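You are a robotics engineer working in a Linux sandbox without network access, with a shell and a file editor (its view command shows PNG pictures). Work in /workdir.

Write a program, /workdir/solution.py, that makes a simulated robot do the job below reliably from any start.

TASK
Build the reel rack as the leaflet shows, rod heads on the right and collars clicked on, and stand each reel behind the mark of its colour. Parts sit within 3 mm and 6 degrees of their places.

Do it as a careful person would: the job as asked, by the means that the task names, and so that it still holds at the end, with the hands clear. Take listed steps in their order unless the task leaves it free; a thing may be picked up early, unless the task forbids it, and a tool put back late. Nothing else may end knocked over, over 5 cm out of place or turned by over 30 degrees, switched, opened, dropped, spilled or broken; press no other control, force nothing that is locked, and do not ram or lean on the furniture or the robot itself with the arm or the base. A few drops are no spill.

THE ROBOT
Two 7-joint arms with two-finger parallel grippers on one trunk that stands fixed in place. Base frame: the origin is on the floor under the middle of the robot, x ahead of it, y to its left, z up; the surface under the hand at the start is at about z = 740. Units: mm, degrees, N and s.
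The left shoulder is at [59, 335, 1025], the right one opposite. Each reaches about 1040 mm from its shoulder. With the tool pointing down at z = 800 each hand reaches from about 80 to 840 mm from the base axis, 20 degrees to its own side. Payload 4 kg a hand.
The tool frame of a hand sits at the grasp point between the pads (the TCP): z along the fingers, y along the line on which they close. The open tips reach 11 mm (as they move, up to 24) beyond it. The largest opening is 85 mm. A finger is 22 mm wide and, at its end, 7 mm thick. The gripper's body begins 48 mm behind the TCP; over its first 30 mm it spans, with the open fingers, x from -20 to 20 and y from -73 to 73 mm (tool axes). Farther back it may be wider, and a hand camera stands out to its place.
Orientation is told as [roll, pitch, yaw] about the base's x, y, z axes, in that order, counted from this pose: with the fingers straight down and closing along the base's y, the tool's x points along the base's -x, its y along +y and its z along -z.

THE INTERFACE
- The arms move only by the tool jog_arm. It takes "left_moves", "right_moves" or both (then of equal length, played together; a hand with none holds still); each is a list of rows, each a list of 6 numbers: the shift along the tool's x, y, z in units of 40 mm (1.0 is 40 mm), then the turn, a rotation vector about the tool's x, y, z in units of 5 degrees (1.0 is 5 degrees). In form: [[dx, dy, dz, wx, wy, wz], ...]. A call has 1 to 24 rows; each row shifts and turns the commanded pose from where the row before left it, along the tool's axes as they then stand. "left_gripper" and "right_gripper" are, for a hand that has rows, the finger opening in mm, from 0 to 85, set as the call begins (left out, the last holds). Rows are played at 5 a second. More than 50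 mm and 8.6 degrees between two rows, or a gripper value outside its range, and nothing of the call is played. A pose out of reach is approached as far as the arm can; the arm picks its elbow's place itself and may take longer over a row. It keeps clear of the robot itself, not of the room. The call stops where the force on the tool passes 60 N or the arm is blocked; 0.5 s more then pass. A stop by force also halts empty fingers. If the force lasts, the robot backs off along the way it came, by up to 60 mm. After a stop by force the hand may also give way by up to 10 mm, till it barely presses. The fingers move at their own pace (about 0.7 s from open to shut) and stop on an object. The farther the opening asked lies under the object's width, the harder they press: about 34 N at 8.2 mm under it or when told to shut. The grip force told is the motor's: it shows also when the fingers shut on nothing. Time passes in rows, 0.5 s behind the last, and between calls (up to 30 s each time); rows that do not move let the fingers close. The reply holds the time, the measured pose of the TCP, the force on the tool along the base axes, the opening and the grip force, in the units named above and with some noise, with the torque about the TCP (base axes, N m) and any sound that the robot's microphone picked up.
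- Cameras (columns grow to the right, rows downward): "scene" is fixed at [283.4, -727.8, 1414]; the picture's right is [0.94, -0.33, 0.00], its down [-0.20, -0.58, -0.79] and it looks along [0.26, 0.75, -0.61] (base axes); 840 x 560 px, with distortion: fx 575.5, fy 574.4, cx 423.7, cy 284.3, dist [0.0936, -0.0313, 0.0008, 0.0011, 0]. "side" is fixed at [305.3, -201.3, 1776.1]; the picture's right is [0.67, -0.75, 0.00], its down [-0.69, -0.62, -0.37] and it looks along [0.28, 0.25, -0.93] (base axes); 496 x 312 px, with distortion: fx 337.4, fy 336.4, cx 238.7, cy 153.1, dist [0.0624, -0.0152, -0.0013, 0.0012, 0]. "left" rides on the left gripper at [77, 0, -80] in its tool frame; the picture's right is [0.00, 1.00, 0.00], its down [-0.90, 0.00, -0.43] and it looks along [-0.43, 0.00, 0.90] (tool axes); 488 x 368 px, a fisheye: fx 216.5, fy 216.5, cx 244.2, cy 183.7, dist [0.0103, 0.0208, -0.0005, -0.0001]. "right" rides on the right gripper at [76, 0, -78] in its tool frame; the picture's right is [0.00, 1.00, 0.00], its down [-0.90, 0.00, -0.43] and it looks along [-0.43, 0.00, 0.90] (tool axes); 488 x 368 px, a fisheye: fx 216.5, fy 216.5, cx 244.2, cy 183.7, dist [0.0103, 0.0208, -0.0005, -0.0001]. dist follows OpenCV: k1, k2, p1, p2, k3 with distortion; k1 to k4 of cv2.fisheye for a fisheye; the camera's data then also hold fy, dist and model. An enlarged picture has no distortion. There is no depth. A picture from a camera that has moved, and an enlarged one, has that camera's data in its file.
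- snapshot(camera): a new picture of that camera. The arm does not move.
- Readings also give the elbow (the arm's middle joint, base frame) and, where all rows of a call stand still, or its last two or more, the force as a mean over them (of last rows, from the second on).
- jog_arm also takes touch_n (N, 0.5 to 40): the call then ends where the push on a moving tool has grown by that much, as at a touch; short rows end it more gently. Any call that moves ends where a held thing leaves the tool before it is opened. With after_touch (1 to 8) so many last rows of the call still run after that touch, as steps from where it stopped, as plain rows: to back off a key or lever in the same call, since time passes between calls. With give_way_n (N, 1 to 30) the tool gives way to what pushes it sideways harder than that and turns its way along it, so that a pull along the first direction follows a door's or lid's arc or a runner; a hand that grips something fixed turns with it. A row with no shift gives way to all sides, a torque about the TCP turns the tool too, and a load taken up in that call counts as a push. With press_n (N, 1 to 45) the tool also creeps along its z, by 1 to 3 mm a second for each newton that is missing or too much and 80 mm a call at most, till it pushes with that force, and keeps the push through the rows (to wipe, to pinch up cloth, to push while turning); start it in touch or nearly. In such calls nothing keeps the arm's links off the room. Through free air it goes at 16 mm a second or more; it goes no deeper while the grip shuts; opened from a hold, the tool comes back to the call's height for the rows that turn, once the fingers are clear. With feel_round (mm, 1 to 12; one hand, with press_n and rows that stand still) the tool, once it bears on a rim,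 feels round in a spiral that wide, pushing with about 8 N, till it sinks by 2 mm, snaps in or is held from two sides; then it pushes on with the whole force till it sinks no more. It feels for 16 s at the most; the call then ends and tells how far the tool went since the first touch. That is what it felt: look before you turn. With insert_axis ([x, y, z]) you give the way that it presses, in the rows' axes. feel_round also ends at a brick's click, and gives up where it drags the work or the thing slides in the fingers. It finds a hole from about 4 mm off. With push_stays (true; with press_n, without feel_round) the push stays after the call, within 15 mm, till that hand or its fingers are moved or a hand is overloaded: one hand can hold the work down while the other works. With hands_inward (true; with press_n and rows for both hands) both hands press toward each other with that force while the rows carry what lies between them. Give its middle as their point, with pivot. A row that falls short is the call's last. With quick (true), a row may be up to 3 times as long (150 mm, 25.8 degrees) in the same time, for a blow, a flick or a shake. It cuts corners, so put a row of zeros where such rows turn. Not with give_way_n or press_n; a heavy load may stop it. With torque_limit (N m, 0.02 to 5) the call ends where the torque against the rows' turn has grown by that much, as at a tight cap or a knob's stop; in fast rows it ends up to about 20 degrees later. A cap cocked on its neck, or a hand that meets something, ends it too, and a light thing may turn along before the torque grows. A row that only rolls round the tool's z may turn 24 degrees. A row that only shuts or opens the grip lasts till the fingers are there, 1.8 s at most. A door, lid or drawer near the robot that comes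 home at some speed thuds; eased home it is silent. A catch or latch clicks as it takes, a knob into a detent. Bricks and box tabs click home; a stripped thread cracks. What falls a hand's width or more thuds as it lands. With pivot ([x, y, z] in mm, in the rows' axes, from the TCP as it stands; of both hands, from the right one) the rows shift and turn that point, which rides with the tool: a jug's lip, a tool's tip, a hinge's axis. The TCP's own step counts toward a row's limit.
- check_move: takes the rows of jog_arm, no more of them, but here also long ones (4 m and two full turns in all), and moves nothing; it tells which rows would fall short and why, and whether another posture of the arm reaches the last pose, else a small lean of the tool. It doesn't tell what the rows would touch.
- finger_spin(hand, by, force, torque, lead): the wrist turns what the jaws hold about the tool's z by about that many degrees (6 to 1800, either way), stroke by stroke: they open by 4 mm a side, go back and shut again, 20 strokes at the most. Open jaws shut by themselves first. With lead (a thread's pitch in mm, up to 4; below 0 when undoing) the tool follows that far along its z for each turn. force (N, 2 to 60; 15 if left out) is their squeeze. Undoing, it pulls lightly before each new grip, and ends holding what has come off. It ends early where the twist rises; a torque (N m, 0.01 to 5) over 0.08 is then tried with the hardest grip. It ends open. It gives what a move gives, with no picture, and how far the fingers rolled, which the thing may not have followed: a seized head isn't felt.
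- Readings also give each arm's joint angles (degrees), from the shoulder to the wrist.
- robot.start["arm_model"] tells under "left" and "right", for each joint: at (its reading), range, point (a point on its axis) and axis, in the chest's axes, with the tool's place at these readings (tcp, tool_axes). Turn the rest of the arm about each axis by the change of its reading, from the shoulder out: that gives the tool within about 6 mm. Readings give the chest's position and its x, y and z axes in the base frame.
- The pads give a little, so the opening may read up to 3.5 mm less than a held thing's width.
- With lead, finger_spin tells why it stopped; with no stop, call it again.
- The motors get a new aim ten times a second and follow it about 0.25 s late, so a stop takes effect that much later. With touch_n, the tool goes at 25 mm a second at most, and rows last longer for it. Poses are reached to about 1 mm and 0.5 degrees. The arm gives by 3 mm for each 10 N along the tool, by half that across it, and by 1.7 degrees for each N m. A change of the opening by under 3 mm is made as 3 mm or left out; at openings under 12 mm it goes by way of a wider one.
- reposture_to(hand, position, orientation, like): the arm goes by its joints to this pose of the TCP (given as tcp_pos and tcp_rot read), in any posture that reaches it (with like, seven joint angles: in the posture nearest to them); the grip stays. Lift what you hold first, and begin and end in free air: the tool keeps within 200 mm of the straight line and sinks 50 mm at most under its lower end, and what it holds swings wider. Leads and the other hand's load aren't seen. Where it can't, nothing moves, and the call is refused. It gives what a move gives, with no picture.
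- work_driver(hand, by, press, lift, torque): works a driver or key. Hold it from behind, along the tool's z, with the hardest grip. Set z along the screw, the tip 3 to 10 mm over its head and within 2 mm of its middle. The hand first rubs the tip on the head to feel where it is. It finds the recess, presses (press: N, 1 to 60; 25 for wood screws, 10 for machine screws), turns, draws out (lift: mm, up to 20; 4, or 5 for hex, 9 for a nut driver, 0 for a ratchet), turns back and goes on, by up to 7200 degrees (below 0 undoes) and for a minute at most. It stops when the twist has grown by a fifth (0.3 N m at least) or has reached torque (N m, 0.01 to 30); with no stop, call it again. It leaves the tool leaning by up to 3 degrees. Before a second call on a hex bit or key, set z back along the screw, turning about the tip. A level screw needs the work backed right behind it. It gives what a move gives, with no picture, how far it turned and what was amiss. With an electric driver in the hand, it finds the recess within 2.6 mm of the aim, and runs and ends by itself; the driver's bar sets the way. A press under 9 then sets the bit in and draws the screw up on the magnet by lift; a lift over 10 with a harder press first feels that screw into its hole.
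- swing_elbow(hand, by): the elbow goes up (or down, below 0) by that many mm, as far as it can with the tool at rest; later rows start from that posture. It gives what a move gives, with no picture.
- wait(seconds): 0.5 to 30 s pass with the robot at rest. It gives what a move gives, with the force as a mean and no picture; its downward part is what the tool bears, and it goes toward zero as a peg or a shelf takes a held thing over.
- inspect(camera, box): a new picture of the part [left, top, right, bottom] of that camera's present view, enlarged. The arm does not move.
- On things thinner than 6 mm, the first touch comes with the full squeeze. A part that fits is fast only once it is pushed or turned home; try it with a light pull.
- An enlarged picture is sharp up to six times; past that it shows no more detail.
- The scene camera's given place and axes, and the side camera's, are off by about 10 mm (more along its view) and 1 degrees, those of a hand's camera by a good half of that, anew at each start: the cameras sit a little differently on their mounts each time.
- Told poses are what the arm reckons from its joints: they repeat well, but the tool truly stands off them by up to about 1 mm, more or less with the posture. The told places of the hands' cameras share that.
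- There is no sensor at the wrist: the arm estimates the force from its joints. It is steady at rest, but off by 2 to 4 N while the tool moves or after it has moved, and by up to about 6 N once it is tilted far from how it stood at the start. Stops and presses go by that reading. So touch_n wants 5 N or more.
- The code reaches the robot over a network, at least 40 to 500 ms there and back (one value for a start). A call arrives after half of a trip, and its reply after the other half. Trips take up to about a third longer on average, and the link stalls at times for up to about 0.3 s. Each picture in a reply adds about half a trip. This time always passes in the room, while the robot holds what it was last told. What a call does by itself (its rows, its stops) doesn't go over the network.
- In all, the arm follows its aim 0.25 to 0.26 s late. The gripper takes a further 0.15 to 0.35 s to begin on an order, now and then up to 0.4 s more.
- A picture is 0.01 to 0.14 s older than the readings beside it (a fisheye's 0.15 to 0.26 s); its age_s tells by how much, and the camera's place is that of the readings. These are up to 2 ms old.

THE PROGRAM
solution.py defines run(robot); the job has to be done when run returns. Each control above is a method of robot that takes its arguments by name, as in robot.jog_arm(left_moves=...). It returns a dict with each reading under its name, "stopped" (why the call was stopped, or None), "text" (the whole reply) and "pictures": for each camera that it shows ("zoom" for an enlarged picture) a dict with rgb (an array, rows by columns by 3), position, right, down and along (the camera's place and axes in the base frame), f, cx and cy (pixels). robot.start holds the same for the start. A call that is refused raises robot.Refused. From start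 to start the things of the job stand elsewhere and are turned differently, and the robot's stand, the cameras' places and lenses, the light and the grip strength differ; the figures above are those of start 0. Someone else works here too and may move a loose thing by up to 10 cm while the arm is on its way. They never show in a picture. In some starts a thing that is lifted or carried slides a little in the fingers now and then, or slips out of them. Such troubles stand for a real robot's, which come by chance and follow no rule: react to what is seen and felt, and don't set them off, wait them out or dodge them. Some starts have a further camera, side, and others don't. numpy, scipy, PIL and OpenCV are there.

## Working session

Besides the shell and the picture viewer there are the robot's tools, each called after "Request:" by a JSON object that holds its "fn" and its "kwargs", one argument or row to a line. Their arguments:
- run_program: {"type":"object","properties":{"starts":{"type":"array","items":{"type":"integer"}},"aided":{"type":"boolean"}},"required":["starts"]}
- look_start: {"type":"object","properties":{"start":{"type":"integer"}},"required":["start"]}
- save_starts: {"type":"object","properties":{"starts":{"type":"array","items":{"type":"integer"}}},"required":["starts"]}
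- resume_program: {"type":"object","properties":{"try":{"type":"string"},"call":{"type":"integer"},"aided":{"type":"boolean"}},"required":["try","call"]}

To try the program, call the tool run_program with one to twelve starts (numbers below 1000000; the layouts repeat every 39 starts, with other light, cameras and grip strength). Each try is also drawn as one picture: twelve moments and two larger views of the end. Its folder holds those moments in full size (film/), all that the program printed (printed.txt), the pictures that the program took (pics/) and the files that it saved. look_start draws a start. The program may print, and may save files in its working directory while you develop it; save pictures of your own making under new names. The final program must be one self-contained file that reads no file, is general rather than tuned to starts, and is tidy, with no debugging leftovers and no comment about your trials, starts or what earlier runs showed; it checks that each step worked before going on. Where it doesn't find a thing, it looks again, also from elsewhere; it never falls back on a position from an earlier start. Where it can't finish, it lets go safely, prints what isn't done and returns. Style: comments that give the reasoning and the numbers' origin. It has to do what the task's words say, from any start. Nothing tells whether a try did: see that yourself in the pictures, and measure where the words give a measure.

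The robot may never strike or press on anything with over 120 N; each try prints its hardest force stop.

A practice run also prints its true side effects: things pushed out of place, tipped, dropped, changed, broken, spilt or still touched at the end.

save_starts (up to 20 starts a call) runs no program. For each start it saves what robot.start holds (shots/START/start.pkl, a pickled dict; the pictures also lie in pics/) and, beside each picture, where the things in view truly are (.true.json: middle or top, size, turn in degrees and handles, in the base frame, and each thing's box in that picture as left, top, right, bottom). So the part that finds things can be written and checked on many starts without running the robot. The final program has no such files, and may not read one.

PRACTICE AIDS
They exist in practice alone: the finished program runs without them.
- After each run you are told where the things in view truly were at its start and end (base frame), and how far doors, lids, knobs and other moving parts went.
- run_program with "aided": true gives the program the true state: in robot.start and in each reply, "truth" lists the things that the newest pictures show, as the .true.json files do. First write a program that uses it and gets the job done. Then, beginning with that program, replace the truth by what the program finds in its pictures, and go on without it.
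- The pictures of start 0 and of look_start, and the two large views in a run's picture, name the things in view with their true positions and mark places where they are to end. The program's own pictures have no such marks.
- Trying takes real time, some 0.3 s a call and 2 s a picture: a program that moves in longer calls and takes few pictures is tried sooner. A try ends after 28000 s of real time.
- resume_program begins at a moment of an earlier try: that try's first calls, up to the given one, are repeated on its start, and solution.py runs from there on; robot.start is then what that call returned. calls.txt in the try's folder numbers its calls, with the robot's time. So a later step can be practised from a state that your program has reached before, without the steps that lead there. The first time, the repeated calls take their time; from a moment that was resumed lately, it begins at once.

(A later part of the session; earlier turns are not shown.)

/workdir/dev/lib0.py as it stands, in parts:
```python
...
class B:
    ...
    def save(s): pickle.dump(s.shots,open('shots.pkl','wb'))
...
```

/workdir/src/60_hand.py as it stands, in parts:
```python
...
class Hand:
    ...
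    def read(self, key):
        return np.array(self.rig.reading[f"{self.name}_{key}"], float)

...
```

```bash
cd /workdir/dev && cat > tcast.py <<'E'
exec(open('st.py').read())
def one(f):
    d=pickle.load(open(f,'rb')); d['rgb']=cv2.imread(f[:-3]+'png')[...,::-1].copy(); return d
def mode(rgb):
    p=cv2.resize(rgb.astype('f4'),None,fx=1/8,fy=1/8,interpolation=cv2.INTER_AREA).reshape(-1,3); p=p[p.mean(1)>0.4*np.percentile(p.mean(1),95)]
    c=p/p.mean(1,keepdims=True); s=c[::17]; n=(np.abs(s[:,None]-c).max(2)<0.012).sum(1); m=s[n.argmax()]
    for _ in range(3): m=c[np.abs(c-m).max(1)<0.02].mean(0)
    return m,(np.abs(c-m).max(1)<0.02).mean()
if __name__=='__main__':
  for run in sorted(os.listdir('/workdir/runs')):
    if run[:3] not in sys.argv[1].split(','): continue
    W=[one(f) for f in sorted(glob.glob(f'/workdir/runs/{run}/v/*.pkl'))[:4]]
    print(run,'  '.join('%s %s %.2f'%(d['hand'][0],np.round(1000*(mode(d['rgb'])[0]-d['cast'])).astype(int),mode(d['rgb'])[1]) for d in W))
E
python3 tcast.py 017,018,019,022,023; ls ../runs/023_start50/v | head -8; ls ../runs/023_start50/pics | head
```

```text
017_start14 l [ 1 -1 -1] 0.78  r [-2 -2  3] 0.85  l [ 0 -1  1] 0.83  r [-4 -2  5] 0.79
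017_start15 l [ 2  0 -2] 0.80  r [-2 -1  3] 0.75  l [-2 -1  3] 0.79  r [-3 -1  4] 0.71
017_start16 l [ 1 -1 -1] 0.75  r [-6 -3  9] 0.72  l [-3 -2  5] 0.85  r [-11  -3  14] 0.73
017_start17 l [-4 -1  5] 0.72  r [-6 -4  8] 0.74  l [-3 -2  5] 0.84  r [-7 -5  9] 0.72
017_start18 l [ 1 -1  0] 0.79  r [-3 -3  5] 0.74  l [ 0 -1  2] 0.82  r [-7 -3  9] 0.82
017_start19 l [-3 -2  4] 0.74  r [-4 -2  6] 0.80  l [-4 -2  6] 0.79  r [-6 -3  9] 0.74
018_start18 l [ 1 -1  0] 0.79  r [-3 -3  5] 0.74  l [ 0 -1  2] 0.82  r [-7 -3  9] 0.82
018_start20 l [-2 -2  4] 0.71  r [-4 -3  7] 0.78  l [-2 -3  5] 0.82  r [-4 -2  5] 0.69
018_start21 l [-1 -1  2] 0.72  r [-4 -3  5] 0.77  l [-2 -1  3] 0.83  r [-5 -3  7] 0.75
018_start22 l [-1 -2  2] 0.74  r [-1 -2  3] 0.82  l [-3 -2  4] 0.80  r [-3 -1  4] 0.75
018_start23 l [ 1 -1  0] 0.72  r [-2 -3  5] 0.75  l [ 0 -2  1] 0.82  r [-4 -3  7] 0.76
018_start24 l [-1 -1  1] 0.89  r [-3 -1  3] 0.76  l [-1 -1  2] 0.83  r [-3 -2  4] 0.82
018_start25 l [-3 -1  4] 0.77  r [ 1 -2  0] 0.77  l [-1 -1  2] 0.88  r [ 1 -2  0] 0.79
019_start18 l [ 1 -1  0] 0.79  r [-3 -3  5] 0.74  l [ 0 -1  2] 0.82  r [-7 -3  9] 0.82
019_start23 l [ 1 -1  0] 0.72  r [-2 -3  5] 0.76  l [ 0 -2  1] 0.82  r [-4 -3  7] 0.76
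019_start40 l [-1 -1  2] 0.75  r [-3 -2  5] 0.79  l [-1 -1  1] 0.79  r [-4 -2  6] 0.78
019_start42 l [ 0  0 -2] 0.72  r [-3 -3  5] 0.82  l [ 0 -1  0] 0.82  r [-4 -4  7] 0.77
019_start48 l [ 1 -1 -1] 0.72  r [ 2 -2 -1] 0.73  l [ 2 -1  0] 0.84  r [-1 -2  1] 0.81
019_start52 l [-2 -1  3] 0.71  r [-4 -2  5] 0.78  l [-2 -2  4] 0.81  r [-5 -2  7] 0.74
022_start39 l [-2 -1  2] 0.75  r [-6 -5  8] 0.74  l [-2 -1  3] 0.84  r [-7 -5  9] 0.74
022_start41 l [-3 -1  4] 0.70  r [-4 -2  5] 0.78  l [-3 -1  4] 0.83  r [-4 -3  5] 0.76
022_start43 l [-2 -1  3] 0.73  r [-5 -2  7] 0.78  l [-3 -1  4] 0.76  r [-5 -1  7] 0.75
022_start44 l [-6 -3  9] 0.75  r [-6 -2  7] 0.79  l [-7 -3  9] 0.81  r [-7 -3  8] 0.82
022_start45 l [-2  0  2] 0.70  r [-5 -2  6] 0.75  l [-2 -1  3] 0.82  r [-4 -2  6] 0.70
022_start46 l [-1  0  1] 0.73  r [-4 -2  5] 0.76  l [-2  0  2] 0.80  r [-3 -2  5] 0.74
022_start48 l [ 1 -1 -1] 0.73  r [ 2 -2 -1] 0.73  l [ 2 -1  0] 0.85  r [-1 -2  1] 0.81
023_start47 l [-1 -1  2] 0.70  r [-6 -3  9] 0.80  l [-2 -1  4] 0.80  r [-7 -3  9] 0.75
023_start49 l [-1 -1  2] 0.75  r [-4 -2  6] 0.80  l [-3 -2  5] 0.80  r [-5 -2  8] 0.74
023_start50 l [-5 -2  7] 0.70  r [-25   4  21] 0.48  l [-5 -2  7] 0.81  r [-1  0  1] 0.85
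023_start51 l [-1 -1  2] 0.72  r [-4 -3  6] 0.82  l [-2 -1  3] 0.80  r [-5 -3  7] 0.74
023_start53 l [-3 -2  5] 0.77  r [-4 -2  6] 0.85  l [-3 -2  5] 0.83  r [-4 -2  6] 0.79
023_start54 l [ 0  1 -1] 0.81  r [-2 -1  2] 0.75  l [-2 -2  4] 0.80  r [-1 -2  2] 0.71
023_start55 l [-3 -2  3] 0.76  r [-4 -2  5] 0.75  l [-3 -2  3] 0.85  r [-6 -2  7] 0.79
003.pkl
003.png
004.pkl
004.png
006.pkl
006.png
007.pkl
007.png
000_left.json
000_left.png
000_right.json
000_right.png
000_scene.json
000_scene.png
000_side.json
000_side.png
004_zoom.json
004_zoom.png
```

```bash
cd /workdir && python3 -c "
from PIL import Image
M=Image.new('RGB',(1260,420))
for i,f in enumerate(['pics/000_right.png','v/004.png','v/007.png']): M.paste(Image.open('runs/023_start50/'+f).convert('RGB').resize((420,420)),(420*i,0))
M.save('tmp/m.png')"; cd dev; python3 -c "
exec(open('tcast.py').read().split('if __name__')[0])
for n in (4,7):
    d=one('/workdir/runs/023_start50/v/%03d.pkl'%n); a=cv2.resize(d['rgb'].astype('f4'),(8,8),interpolation=cv2.INTER_AREA); print(d['cast']); c=a/a.mean(2,keepdims=True)-d['cast']; print(np.round(1000*(c[...,2]-c[...,0])).astype(int)); print(a.mean(2).astype(int))
"
```

```text
[1. 1. 1.]
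[[ 72  68 107 100  39  22  35  29]
 [ 63  31  43  51  21  23  54 -10]
 [ 57  37  37  31  75  41  70  91]
 [ 69  65  68  73  53  43  72 125]
 [109  92  85  78  34  48  81 130]
 [120 101  83 109  50  66 111 140]
 [104  89 124 157 139  95 186 136]
 [115 133  77 236 281 191 273 136]]
[[245 242 201 234 250 252 251 224]
 [247 251 249 248 252 252 243 223]
 [248 251 251 251 230 249 241 219]
 [246 246 246 242 229 250 245 235]
 [219 242 243 216 233 249 244 235]
 [184 241 244 238 246 246 239 229]
 [226 214 194 226 232 172 221 202]
 [153  73 178 220 223 112 106 133]]
[1. 1. 1.]
[[   0    3   29  151   32   55 -103   11]
 [   0    0   16   44    8   53    3  -18]
 [   0    3    3    2   10   43    8  -19]
 [   0    2    5    9   -5  -37    7  -80]
 [  16    0   13   -1    0    0    9  -11]
 [  19    0    0    3   17    1   -2   11]
 [  72    7    9    1    0   19    0   19]
 [  58   65   13   10    9   42   18   21]]
[[254 254 185 111 236 227 237 249]
 [254 254 251 244 253 232 253 227]
 [254 251 252 253 253 236 251 228]
 [254 253 250 246 251 249 251 159]
 [233 254 250 249 254 254 225 219]
 [159 254 254 253 245 254 238 238]
 [104 230 216 245 245 190 253 236]
 [139  83 221 251 251 137 133 170]]
```

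View /workdir/tmp/m.png

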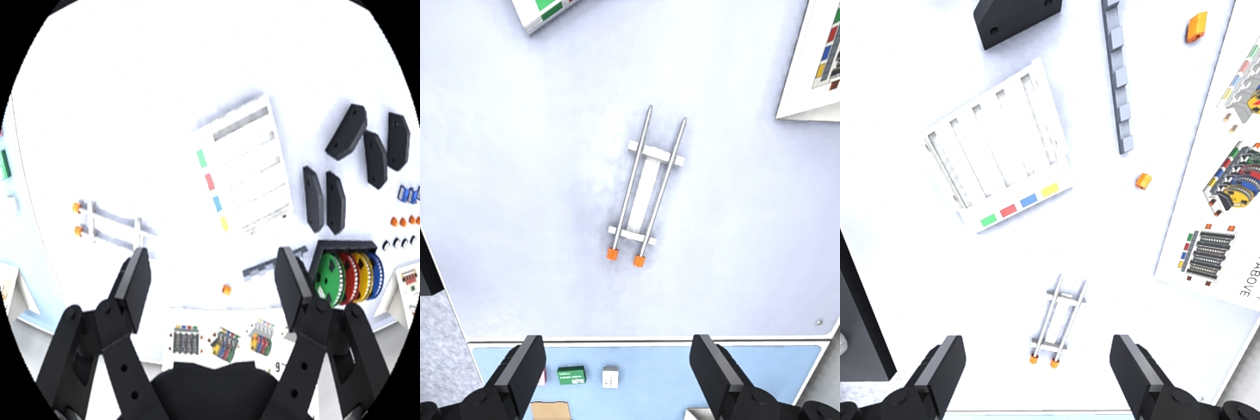

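```bash
cd /workdir; wc -l src/*.py; cat src/00_doc.py src/10_geometry.py src/20_shape.py src/30_parts.py
```

```text
     8 src/00_doc.py
    90 src/10_geometry.py
    84 src/20_shape.py
   112 src/30_parts.py
   230 src/40_fit.py
   221 src/50_detect.py
    68 src/55_table.py
   244 src/60_hand.py
   149 src/65_plan.py
   225 src/70_bench.py
   129 src/75_handle.py
   444 src/80_job.py
  2004 total
"""Builds the reel rack as its leaflet shows, and stands the four reels in it.

The hands' cameras are calibrated on the rack's base. From then on every part is found by fitting its shape to the
edges in enlarged pictures. The base is brought before the robot with its marks toward it. Each further part is
picked up, measured in the fingers together with the rack, pushed into its seat by touch, and looked at there.
After any setback the hands draw back, the table is surveyed again, and the step is done anew.
"""

import collections
import copy
import functools
import itertools

import cv2
import numpy as np
from scipy import ndimage
from scipy.spatial import ConvexHull
from scipy.spatial.transform import Rotation

# ----------------------------------------------------------------------------
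# Poses: 4 x 4 matrices, in mm and degrees
# ----------------------------------------------------------------------------

X, Y, Z = np.eye(3)
POINT_DOWN = np.diag([-1.0, 1.0, -1.0])  # the tool's axes at roll = pitch = yaw = 0


def unit(v):
    v = np.asarray(v, float)
    return v / np.maximum(np.linalg.norm(v, axis=-1, keepdims=True), 1e-9)


def wrap(angle, period=360.0):
    return (angle + period / 2) % period - period / 2


def turn(axis, angle):
    return Rotation.from_rotvec(unit(axis) * angle, degrees=True).as_matrix()


def pose(at=(0, 0, 0), axes=np.eye(3)):
    T = np.eye(4)
    T[:3, :3], T[:3, 3] = axes, at
    return T


def inv(T):
    return pose(-T[:3, :3].T @ T[:3, 3], T[:3, :3].T)


def apply(T, points):
    return np.asarray(points, float) @ T[:3, :3].T + T[:3, 3]


def swept(poses, points):
    """The points at each of a stack of poses."""
    poses = np.asarray(poses)
    return points @ poses[:, :3, :3].transpose(0, 2, 1) + poses[:, None, :3, 3]


def shifted(T, by):
    """T moved along the base's axes."""
    return pose(T[:3, 3] + by, T[:3, :3])


def twist(T):
    """Shift and rotation vector of T."""
    return np.r_[T[:3, 3], Rotation.from_matrix(T[:3, :3]).as_rotvec(degrees=True)]


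def from_twist(t):
    return pose(t[:3], Rotation.from_rotvec(t[3:], degrees=True).as_matrix())


def apart(A, B):
    """Distance and angle between two poses."""
    t = twist(inv(A) @ B)
    return np.linalg.norm(t[:3]), np.linalg.norm(t[3:])


def angle_between(a, b):
    return np.degrees(np.arccos(np.clip(unit(a) @ unit(b), -1, 1)))


def heading(v):
    return np.degrees(np.arctan2(v[1], v[0]))


def level(at, yaw):
    return pose(at, turn(Z, yaw))


def tool_down(at, yaw):
    return pose(at, turn(Z, yaw) @ POINT_DOWN)


def grid(*axes):
    return np.stack(np.meshgrid(*axes, indexing="ij"), -1)


# ----------------------------------------------------------------------------
# Shapes: sampled edges to match with pictures, and convex solids that hide them
# ----------------------------------------------------------------------------

class Shape:
    """Each edge sample has a place, a direction, the way out of the region that it bounds,
    the normals of the two faces that meet there, and the 'tone' which is higher inside."""

    def __init__(self, spacing=3.0):
        self.spacing = spacing
        self.samples = np.zeros((0, 16))
        self.tones = np.zeros(0, "U8")
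        self.solids = []
        self.skin = np.zeros((0, 3))  # points along all solids' edges and across their faces

    def edge(self, a, b, out, n1, n2, tone, outline_only=False):
        a, b = np.asarray(a, float), np.asarray(b, float)
        n = max(1, int(round(np.linalg.norm(b - a) / self.spacing)))
        at = a + np.outer((np.arange(n) + 0.5) / n, b - a)
        rest = np.r_[unit(b - a), unit(out), unit(n1), unit(n2), outline_only]
        self.samples = np.vstack([self.samples, np.c_[at, np.tile(rest, (n, 1))]])
        self.tones = np.r_[self.tones, [tone] * n]

    def patch(self, corners, normal, tone):
        """The rim of a convex patch in a face: a mark, a hole, a slot or the face itself."""
        corners = np.asarray(corners, float)
        for a, b in zip(corners, np.roll(corners, -1, 0)):
            out = np.cross(b - a, normal)
            self.edge(a, b, out * np.sign(out @ (a - corners.mean(0))), normal, normal, tone)

    def solid(self, corners, tone=None):
        """The convex hull of the corners; with a tone, its outline is matched as well."""
        corners = np.asarray(corners, float).reshape(-1, 3)
        hull = ConvexHull(corners)
        self.solids.append((np.unique(hull.equations.round(5), axis=0), corners))
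        skin = [self.skin]
        for i, (triangle, others) in enumerate(zip(hull.simplices, hull.neighbors)):
            for k, j in enumerate(others):
                n1, n2 = hull.equations[i, :3], hull.equations[j, :3]
                a, b = corners[np.delete(triangle, k)]
                if i < j:
                    skin.append(np.linspace(a, b, 2 + int(np.linalg.norm(b - a) / 6)))
                    if tone and n1 @ n2 < 0.9999:
                        self.edge(a, b, n1 + n2, n1, n2, tone, outline_only=True)
        self.skin = np.unique(np.vstack(skin).round(2), axis=0)

    def facing(self, eyes):
        """For each eye, which samples it would see if nothing stood in the way."""
        s = self.samples
        rays = np.asarray(eyes)[..., None, :] - s[:, :3]
        front1, front2 = (rays * s[:, 9:12]).sum(-1), (rays * s[:, 12:15]).sum(-1)
        return np.where(s[:, 15] > 0, (front1 > 0) != (front2 > 0), front1 > 0.15 * np.linalg.norm(rays, axis=-1))

    def contains(self, points, margin):
        """Which points lie in a solid, grown by the margin."""
        return np.any([(points @ planes[:, :3].T + planes[:, 3] < margin).all(-1) for planes, _ in self.solids], 0)

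    def hides(self, points, eye, margin):
        """Which points lie behind a solid, grown by the margin, as seen from the eye."""
        hidden = np.zeros(len(points), bool)
        for planes, _ in self.solids:
            start = points @ planes[:, :3].T + planes[:, 3] - margin
            rate = (eye - points) @ planes[:, :3].T
            cross = -start / np.where(np.abs(rate) < 1e-9, 1e-9, rate)
            enter = np.where(rate < 0, cross, 0).max(1)
            leave = np.where(rate >= 0, cross, 1).min(1)
            hidden |= np.maximum(enter, 0) < np.minimum(leave, 1)
        return hidden


def box(xs, ys, zs):
    return grid(xs, ys, zs).reshape(-1, 3)


def rectangle(x, y, z, half_x, half_y):
    return [(x + i * half_x, y + j * half_y, z) for i, j in ((-1, -1), (1, -1), (1, 1), (-1, 1))]


def ring(x, radius, y=0.0, z=0.0, n=24):
    """A regular polygon round an axis that runs along x."""
    a = np.arange(n) * 2 * np.pi / n
    return np.c_[np.full(n, float(x)), y + radius * np.cos(a), z + radius * np.sin(a)]


# ----------------------------------------------------------------------------
# The kit and the hand. Sizes were measured by fitting these shapes to close pictures.
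# ----------------------------------------------------------------------------

TABLE = 740.0  # the table top's height, from the task's description

# The rack's axes: x to the right and y to the back, seen with the marks in front; the origin lies
# on the table under the middle slot.
PLATE_TOP, SLOT_FLOOR, WALL_TOP, WALL_OUTSIDE = 18.0, 10.0, 46.0, 93.0
PITCH = 36.7                                   # from slot to slot, and from mark to mark
SLOTS = PITCH * np.arange(-2, 3)
BAYS = PITCH * np.arange(-1.5, 2)
MARK_Y, PEG_Y, PEG_TOP = -82.7, -66.0, 28.3
HOLE_Y, HOLE_Z, HOLE_RADIUS = 34.0, 35.0, 4.4
DIVIDER_HEIGHT = 62.0
ROD_RADIUS, ROD_LENGTH, HEAD_RADIUS, HEAD_LENGTH, ROD_REST_Z = 4.0, 199.0, 8.9, 17.8, 18.0
ROD_Z = 33.5                                   # a rod lies at the bottom of its holes
COLLAR_LENGTH, COLLAR_RADIUS, COLLAR_FLAT = 16.6, 10.0, 8.65
COLLAR_SEAM = -3.45                            # a fine line round the collar, nearer to its closed end
GUIDE_HEIGHT, TOOTH = 19.8, 17.0
REEL_RADIUS, REEL_WIDTH, TOTE_FLOOR = 51.0, 20.0, 2.0
COLOURS = ("green", "red", "blue", "yellow")


def make_base():
    shape = Shape(4.0)
    shape.solid(box([-93, 93], [-91, 58], [3, PLATE_TOP]))
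    shape.patch(rectangle(0, -16.5, PLATE_TOP, 93, 74.5), Z, "light")
    for x in SLOTS:
        shape.patch(rectangle(x, 0, PLATE_TOP, 6.6, 52.65), Z, "dark")
    for x, colour in zip(BAYS, COLOURS):
        shape.patch(rectangle(x, MARK_Y, PLATE_TOP, 13.9, 6.35), Z, colour)
    for side in (-1, 1):
        shape.solid(box([side * 83.1, side * WALL_OUTSIDE], [-50, 50], [PLATE_TOP, WALL_TOP]))
        for x, out in ((side * 83.1, -side * X), (side * WALL_OUTSIDE, side * X)):
            shape.edge((x, -46, WALL_TOP), (x, 46, WALL_TOP), out, Z, Z, "light")
            for y in (-HOLE_Y, HOLE_Y):
                shape.patch(ring(x, HOLE_RADIUS, y, HOLE_Z, 12), out, "dark")
    return shape


def make_divider():
    """x across its thickness, y along it, z up from the middle of its foot; its edges are bevelled."""
    shape = Shape(3.0)
    shape.solid([(face * (6 - 0.7 * (1 - inset)), end * (y - 0.6 * inset), z + rise * inset)
                 for face in (-1, 1) for end in (-1, 1) for inset in (0, 1)
                 for y, z, rise in ((52, 0, 0.6), (52, 39.5, -0.3), (26.3, DIVIDER_HEIGHT, -0.6))], "dark")
    return shape


def make_rod():
    """x from under the head to the tip. The shaft mirrors the table at its rim and has hardly an outline;
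    what shows is its gleam, the image of the ceiling, half a radius above its axis."""
    shape = Shape(2.0)
    shape.solid([ring(-HEAD_LENGTH, HEAD_RADIUS), ring(0, HEAD_RADIUS)], "orange")
    shape.spacing = 4.0
    shape.solid([ring(x, r, n=12) for x, r in ((-1, ROD_RADIUS), (ROD_LENGTH - 6.4, ROD_RADIUS), (ROD_LENGTH, 1.5))])
    shape.solid([ring(x, 1.2, z=ROD_RADIUS / 2, n=12) for x in (4, ROD_LENGTH - 6)], "gleam")
    return shape


def make_collar():
    """x along its axis toward the open end; two of its six corners point along y."""
    shape = Shape(1.5)
    shape.solid([ring(side * COLLAR_LENGTH / 2, COLLAR_RADIUS, n=6) for side in (-1, 1)], "orange")
    return shape


def make_guide():
    """x along it, z up from the middle of its foot; it has a tooth before each divider."""
    shape = Shape(3.0)
    shape.solid(box([-81.3, 81.3], [-6.8, 6.8], [0, 11.8]), "grey")
    for x in SLOTS:  # a tooth's root lies within the bar, so that it adds no edges
        shape.solid(rectangle(x, 0, GUIDE_HEIGHT, TOOTH / 2, 6.8) + rectangle(x, 0, 9, 7.7, 6.5), "grey")
    return shape


def make_reel(colour):
    """x along its axis: two coloured flanges with the black tape between them."""
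    shape = Shape(4.0)
    for side in (-1, 1):
        shape.solid([ring(side * x, REEL_RADIUS, n=48) for x in (REEL_WIDTH / 2 - 1.5, REEL_WIDTH / 2)], colour)
    shape.solid([ring(side * 8, 47.0) for side in (-1, 1)])
    return shape


SHAPES = {"base": make_base(), "divider": make_divider(), "rod": make_rod(), "collar": make_collar(),
          "guide": make_guide(), **{colour: make_reel(colour) for colour in COLOURS}}


def finger_tip(gap):
    """How far the tips reach beyond the TCP: each finger swings on a 57.5 mm link, 11 mm at full opening."""
    return np.sqrt(57.5 ** 2 - (gap / 2 - 5.6) ** 2) - 33.3


@functools.cache
def make_hand(gap, camera=True):
    """The hand in the tool's axes, with its fingers so many whole mm apart."""
    shape, tip, pad = Shape(), finger_tip(gap), gap / 2
    for side in (-1, 1):
        shape.solid(box([-11, 11], side * np.array([pad, pad + 7]), [tip - 38, tip]))
        shape.solid(box([-7.5, 7.5], side * np.array([pad + 7, pad + 13.5]), [tip - 42, tip - 7]))
        shape.solid(np.r_[box([-14, 14], side * np.array([pad, pad + 14]), [tip - 38]),  # knuckle
                          box([-14, 14], [side * (pad + 32)], [tip - 47]),
                          box([-20, 20], side * np.array([5, 73]), [-85, -72])])
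    shape.solid(box([-20, 20], [-22, 22], [-75, -48]))     # palm
    shape.solid(box([-62, 42], [-44, 44], [-300, -68]))    # body and wrist
    if camera:
        shape.solid(box([42, 110], [-25, 25], [-220, -62]))
    return shape
```

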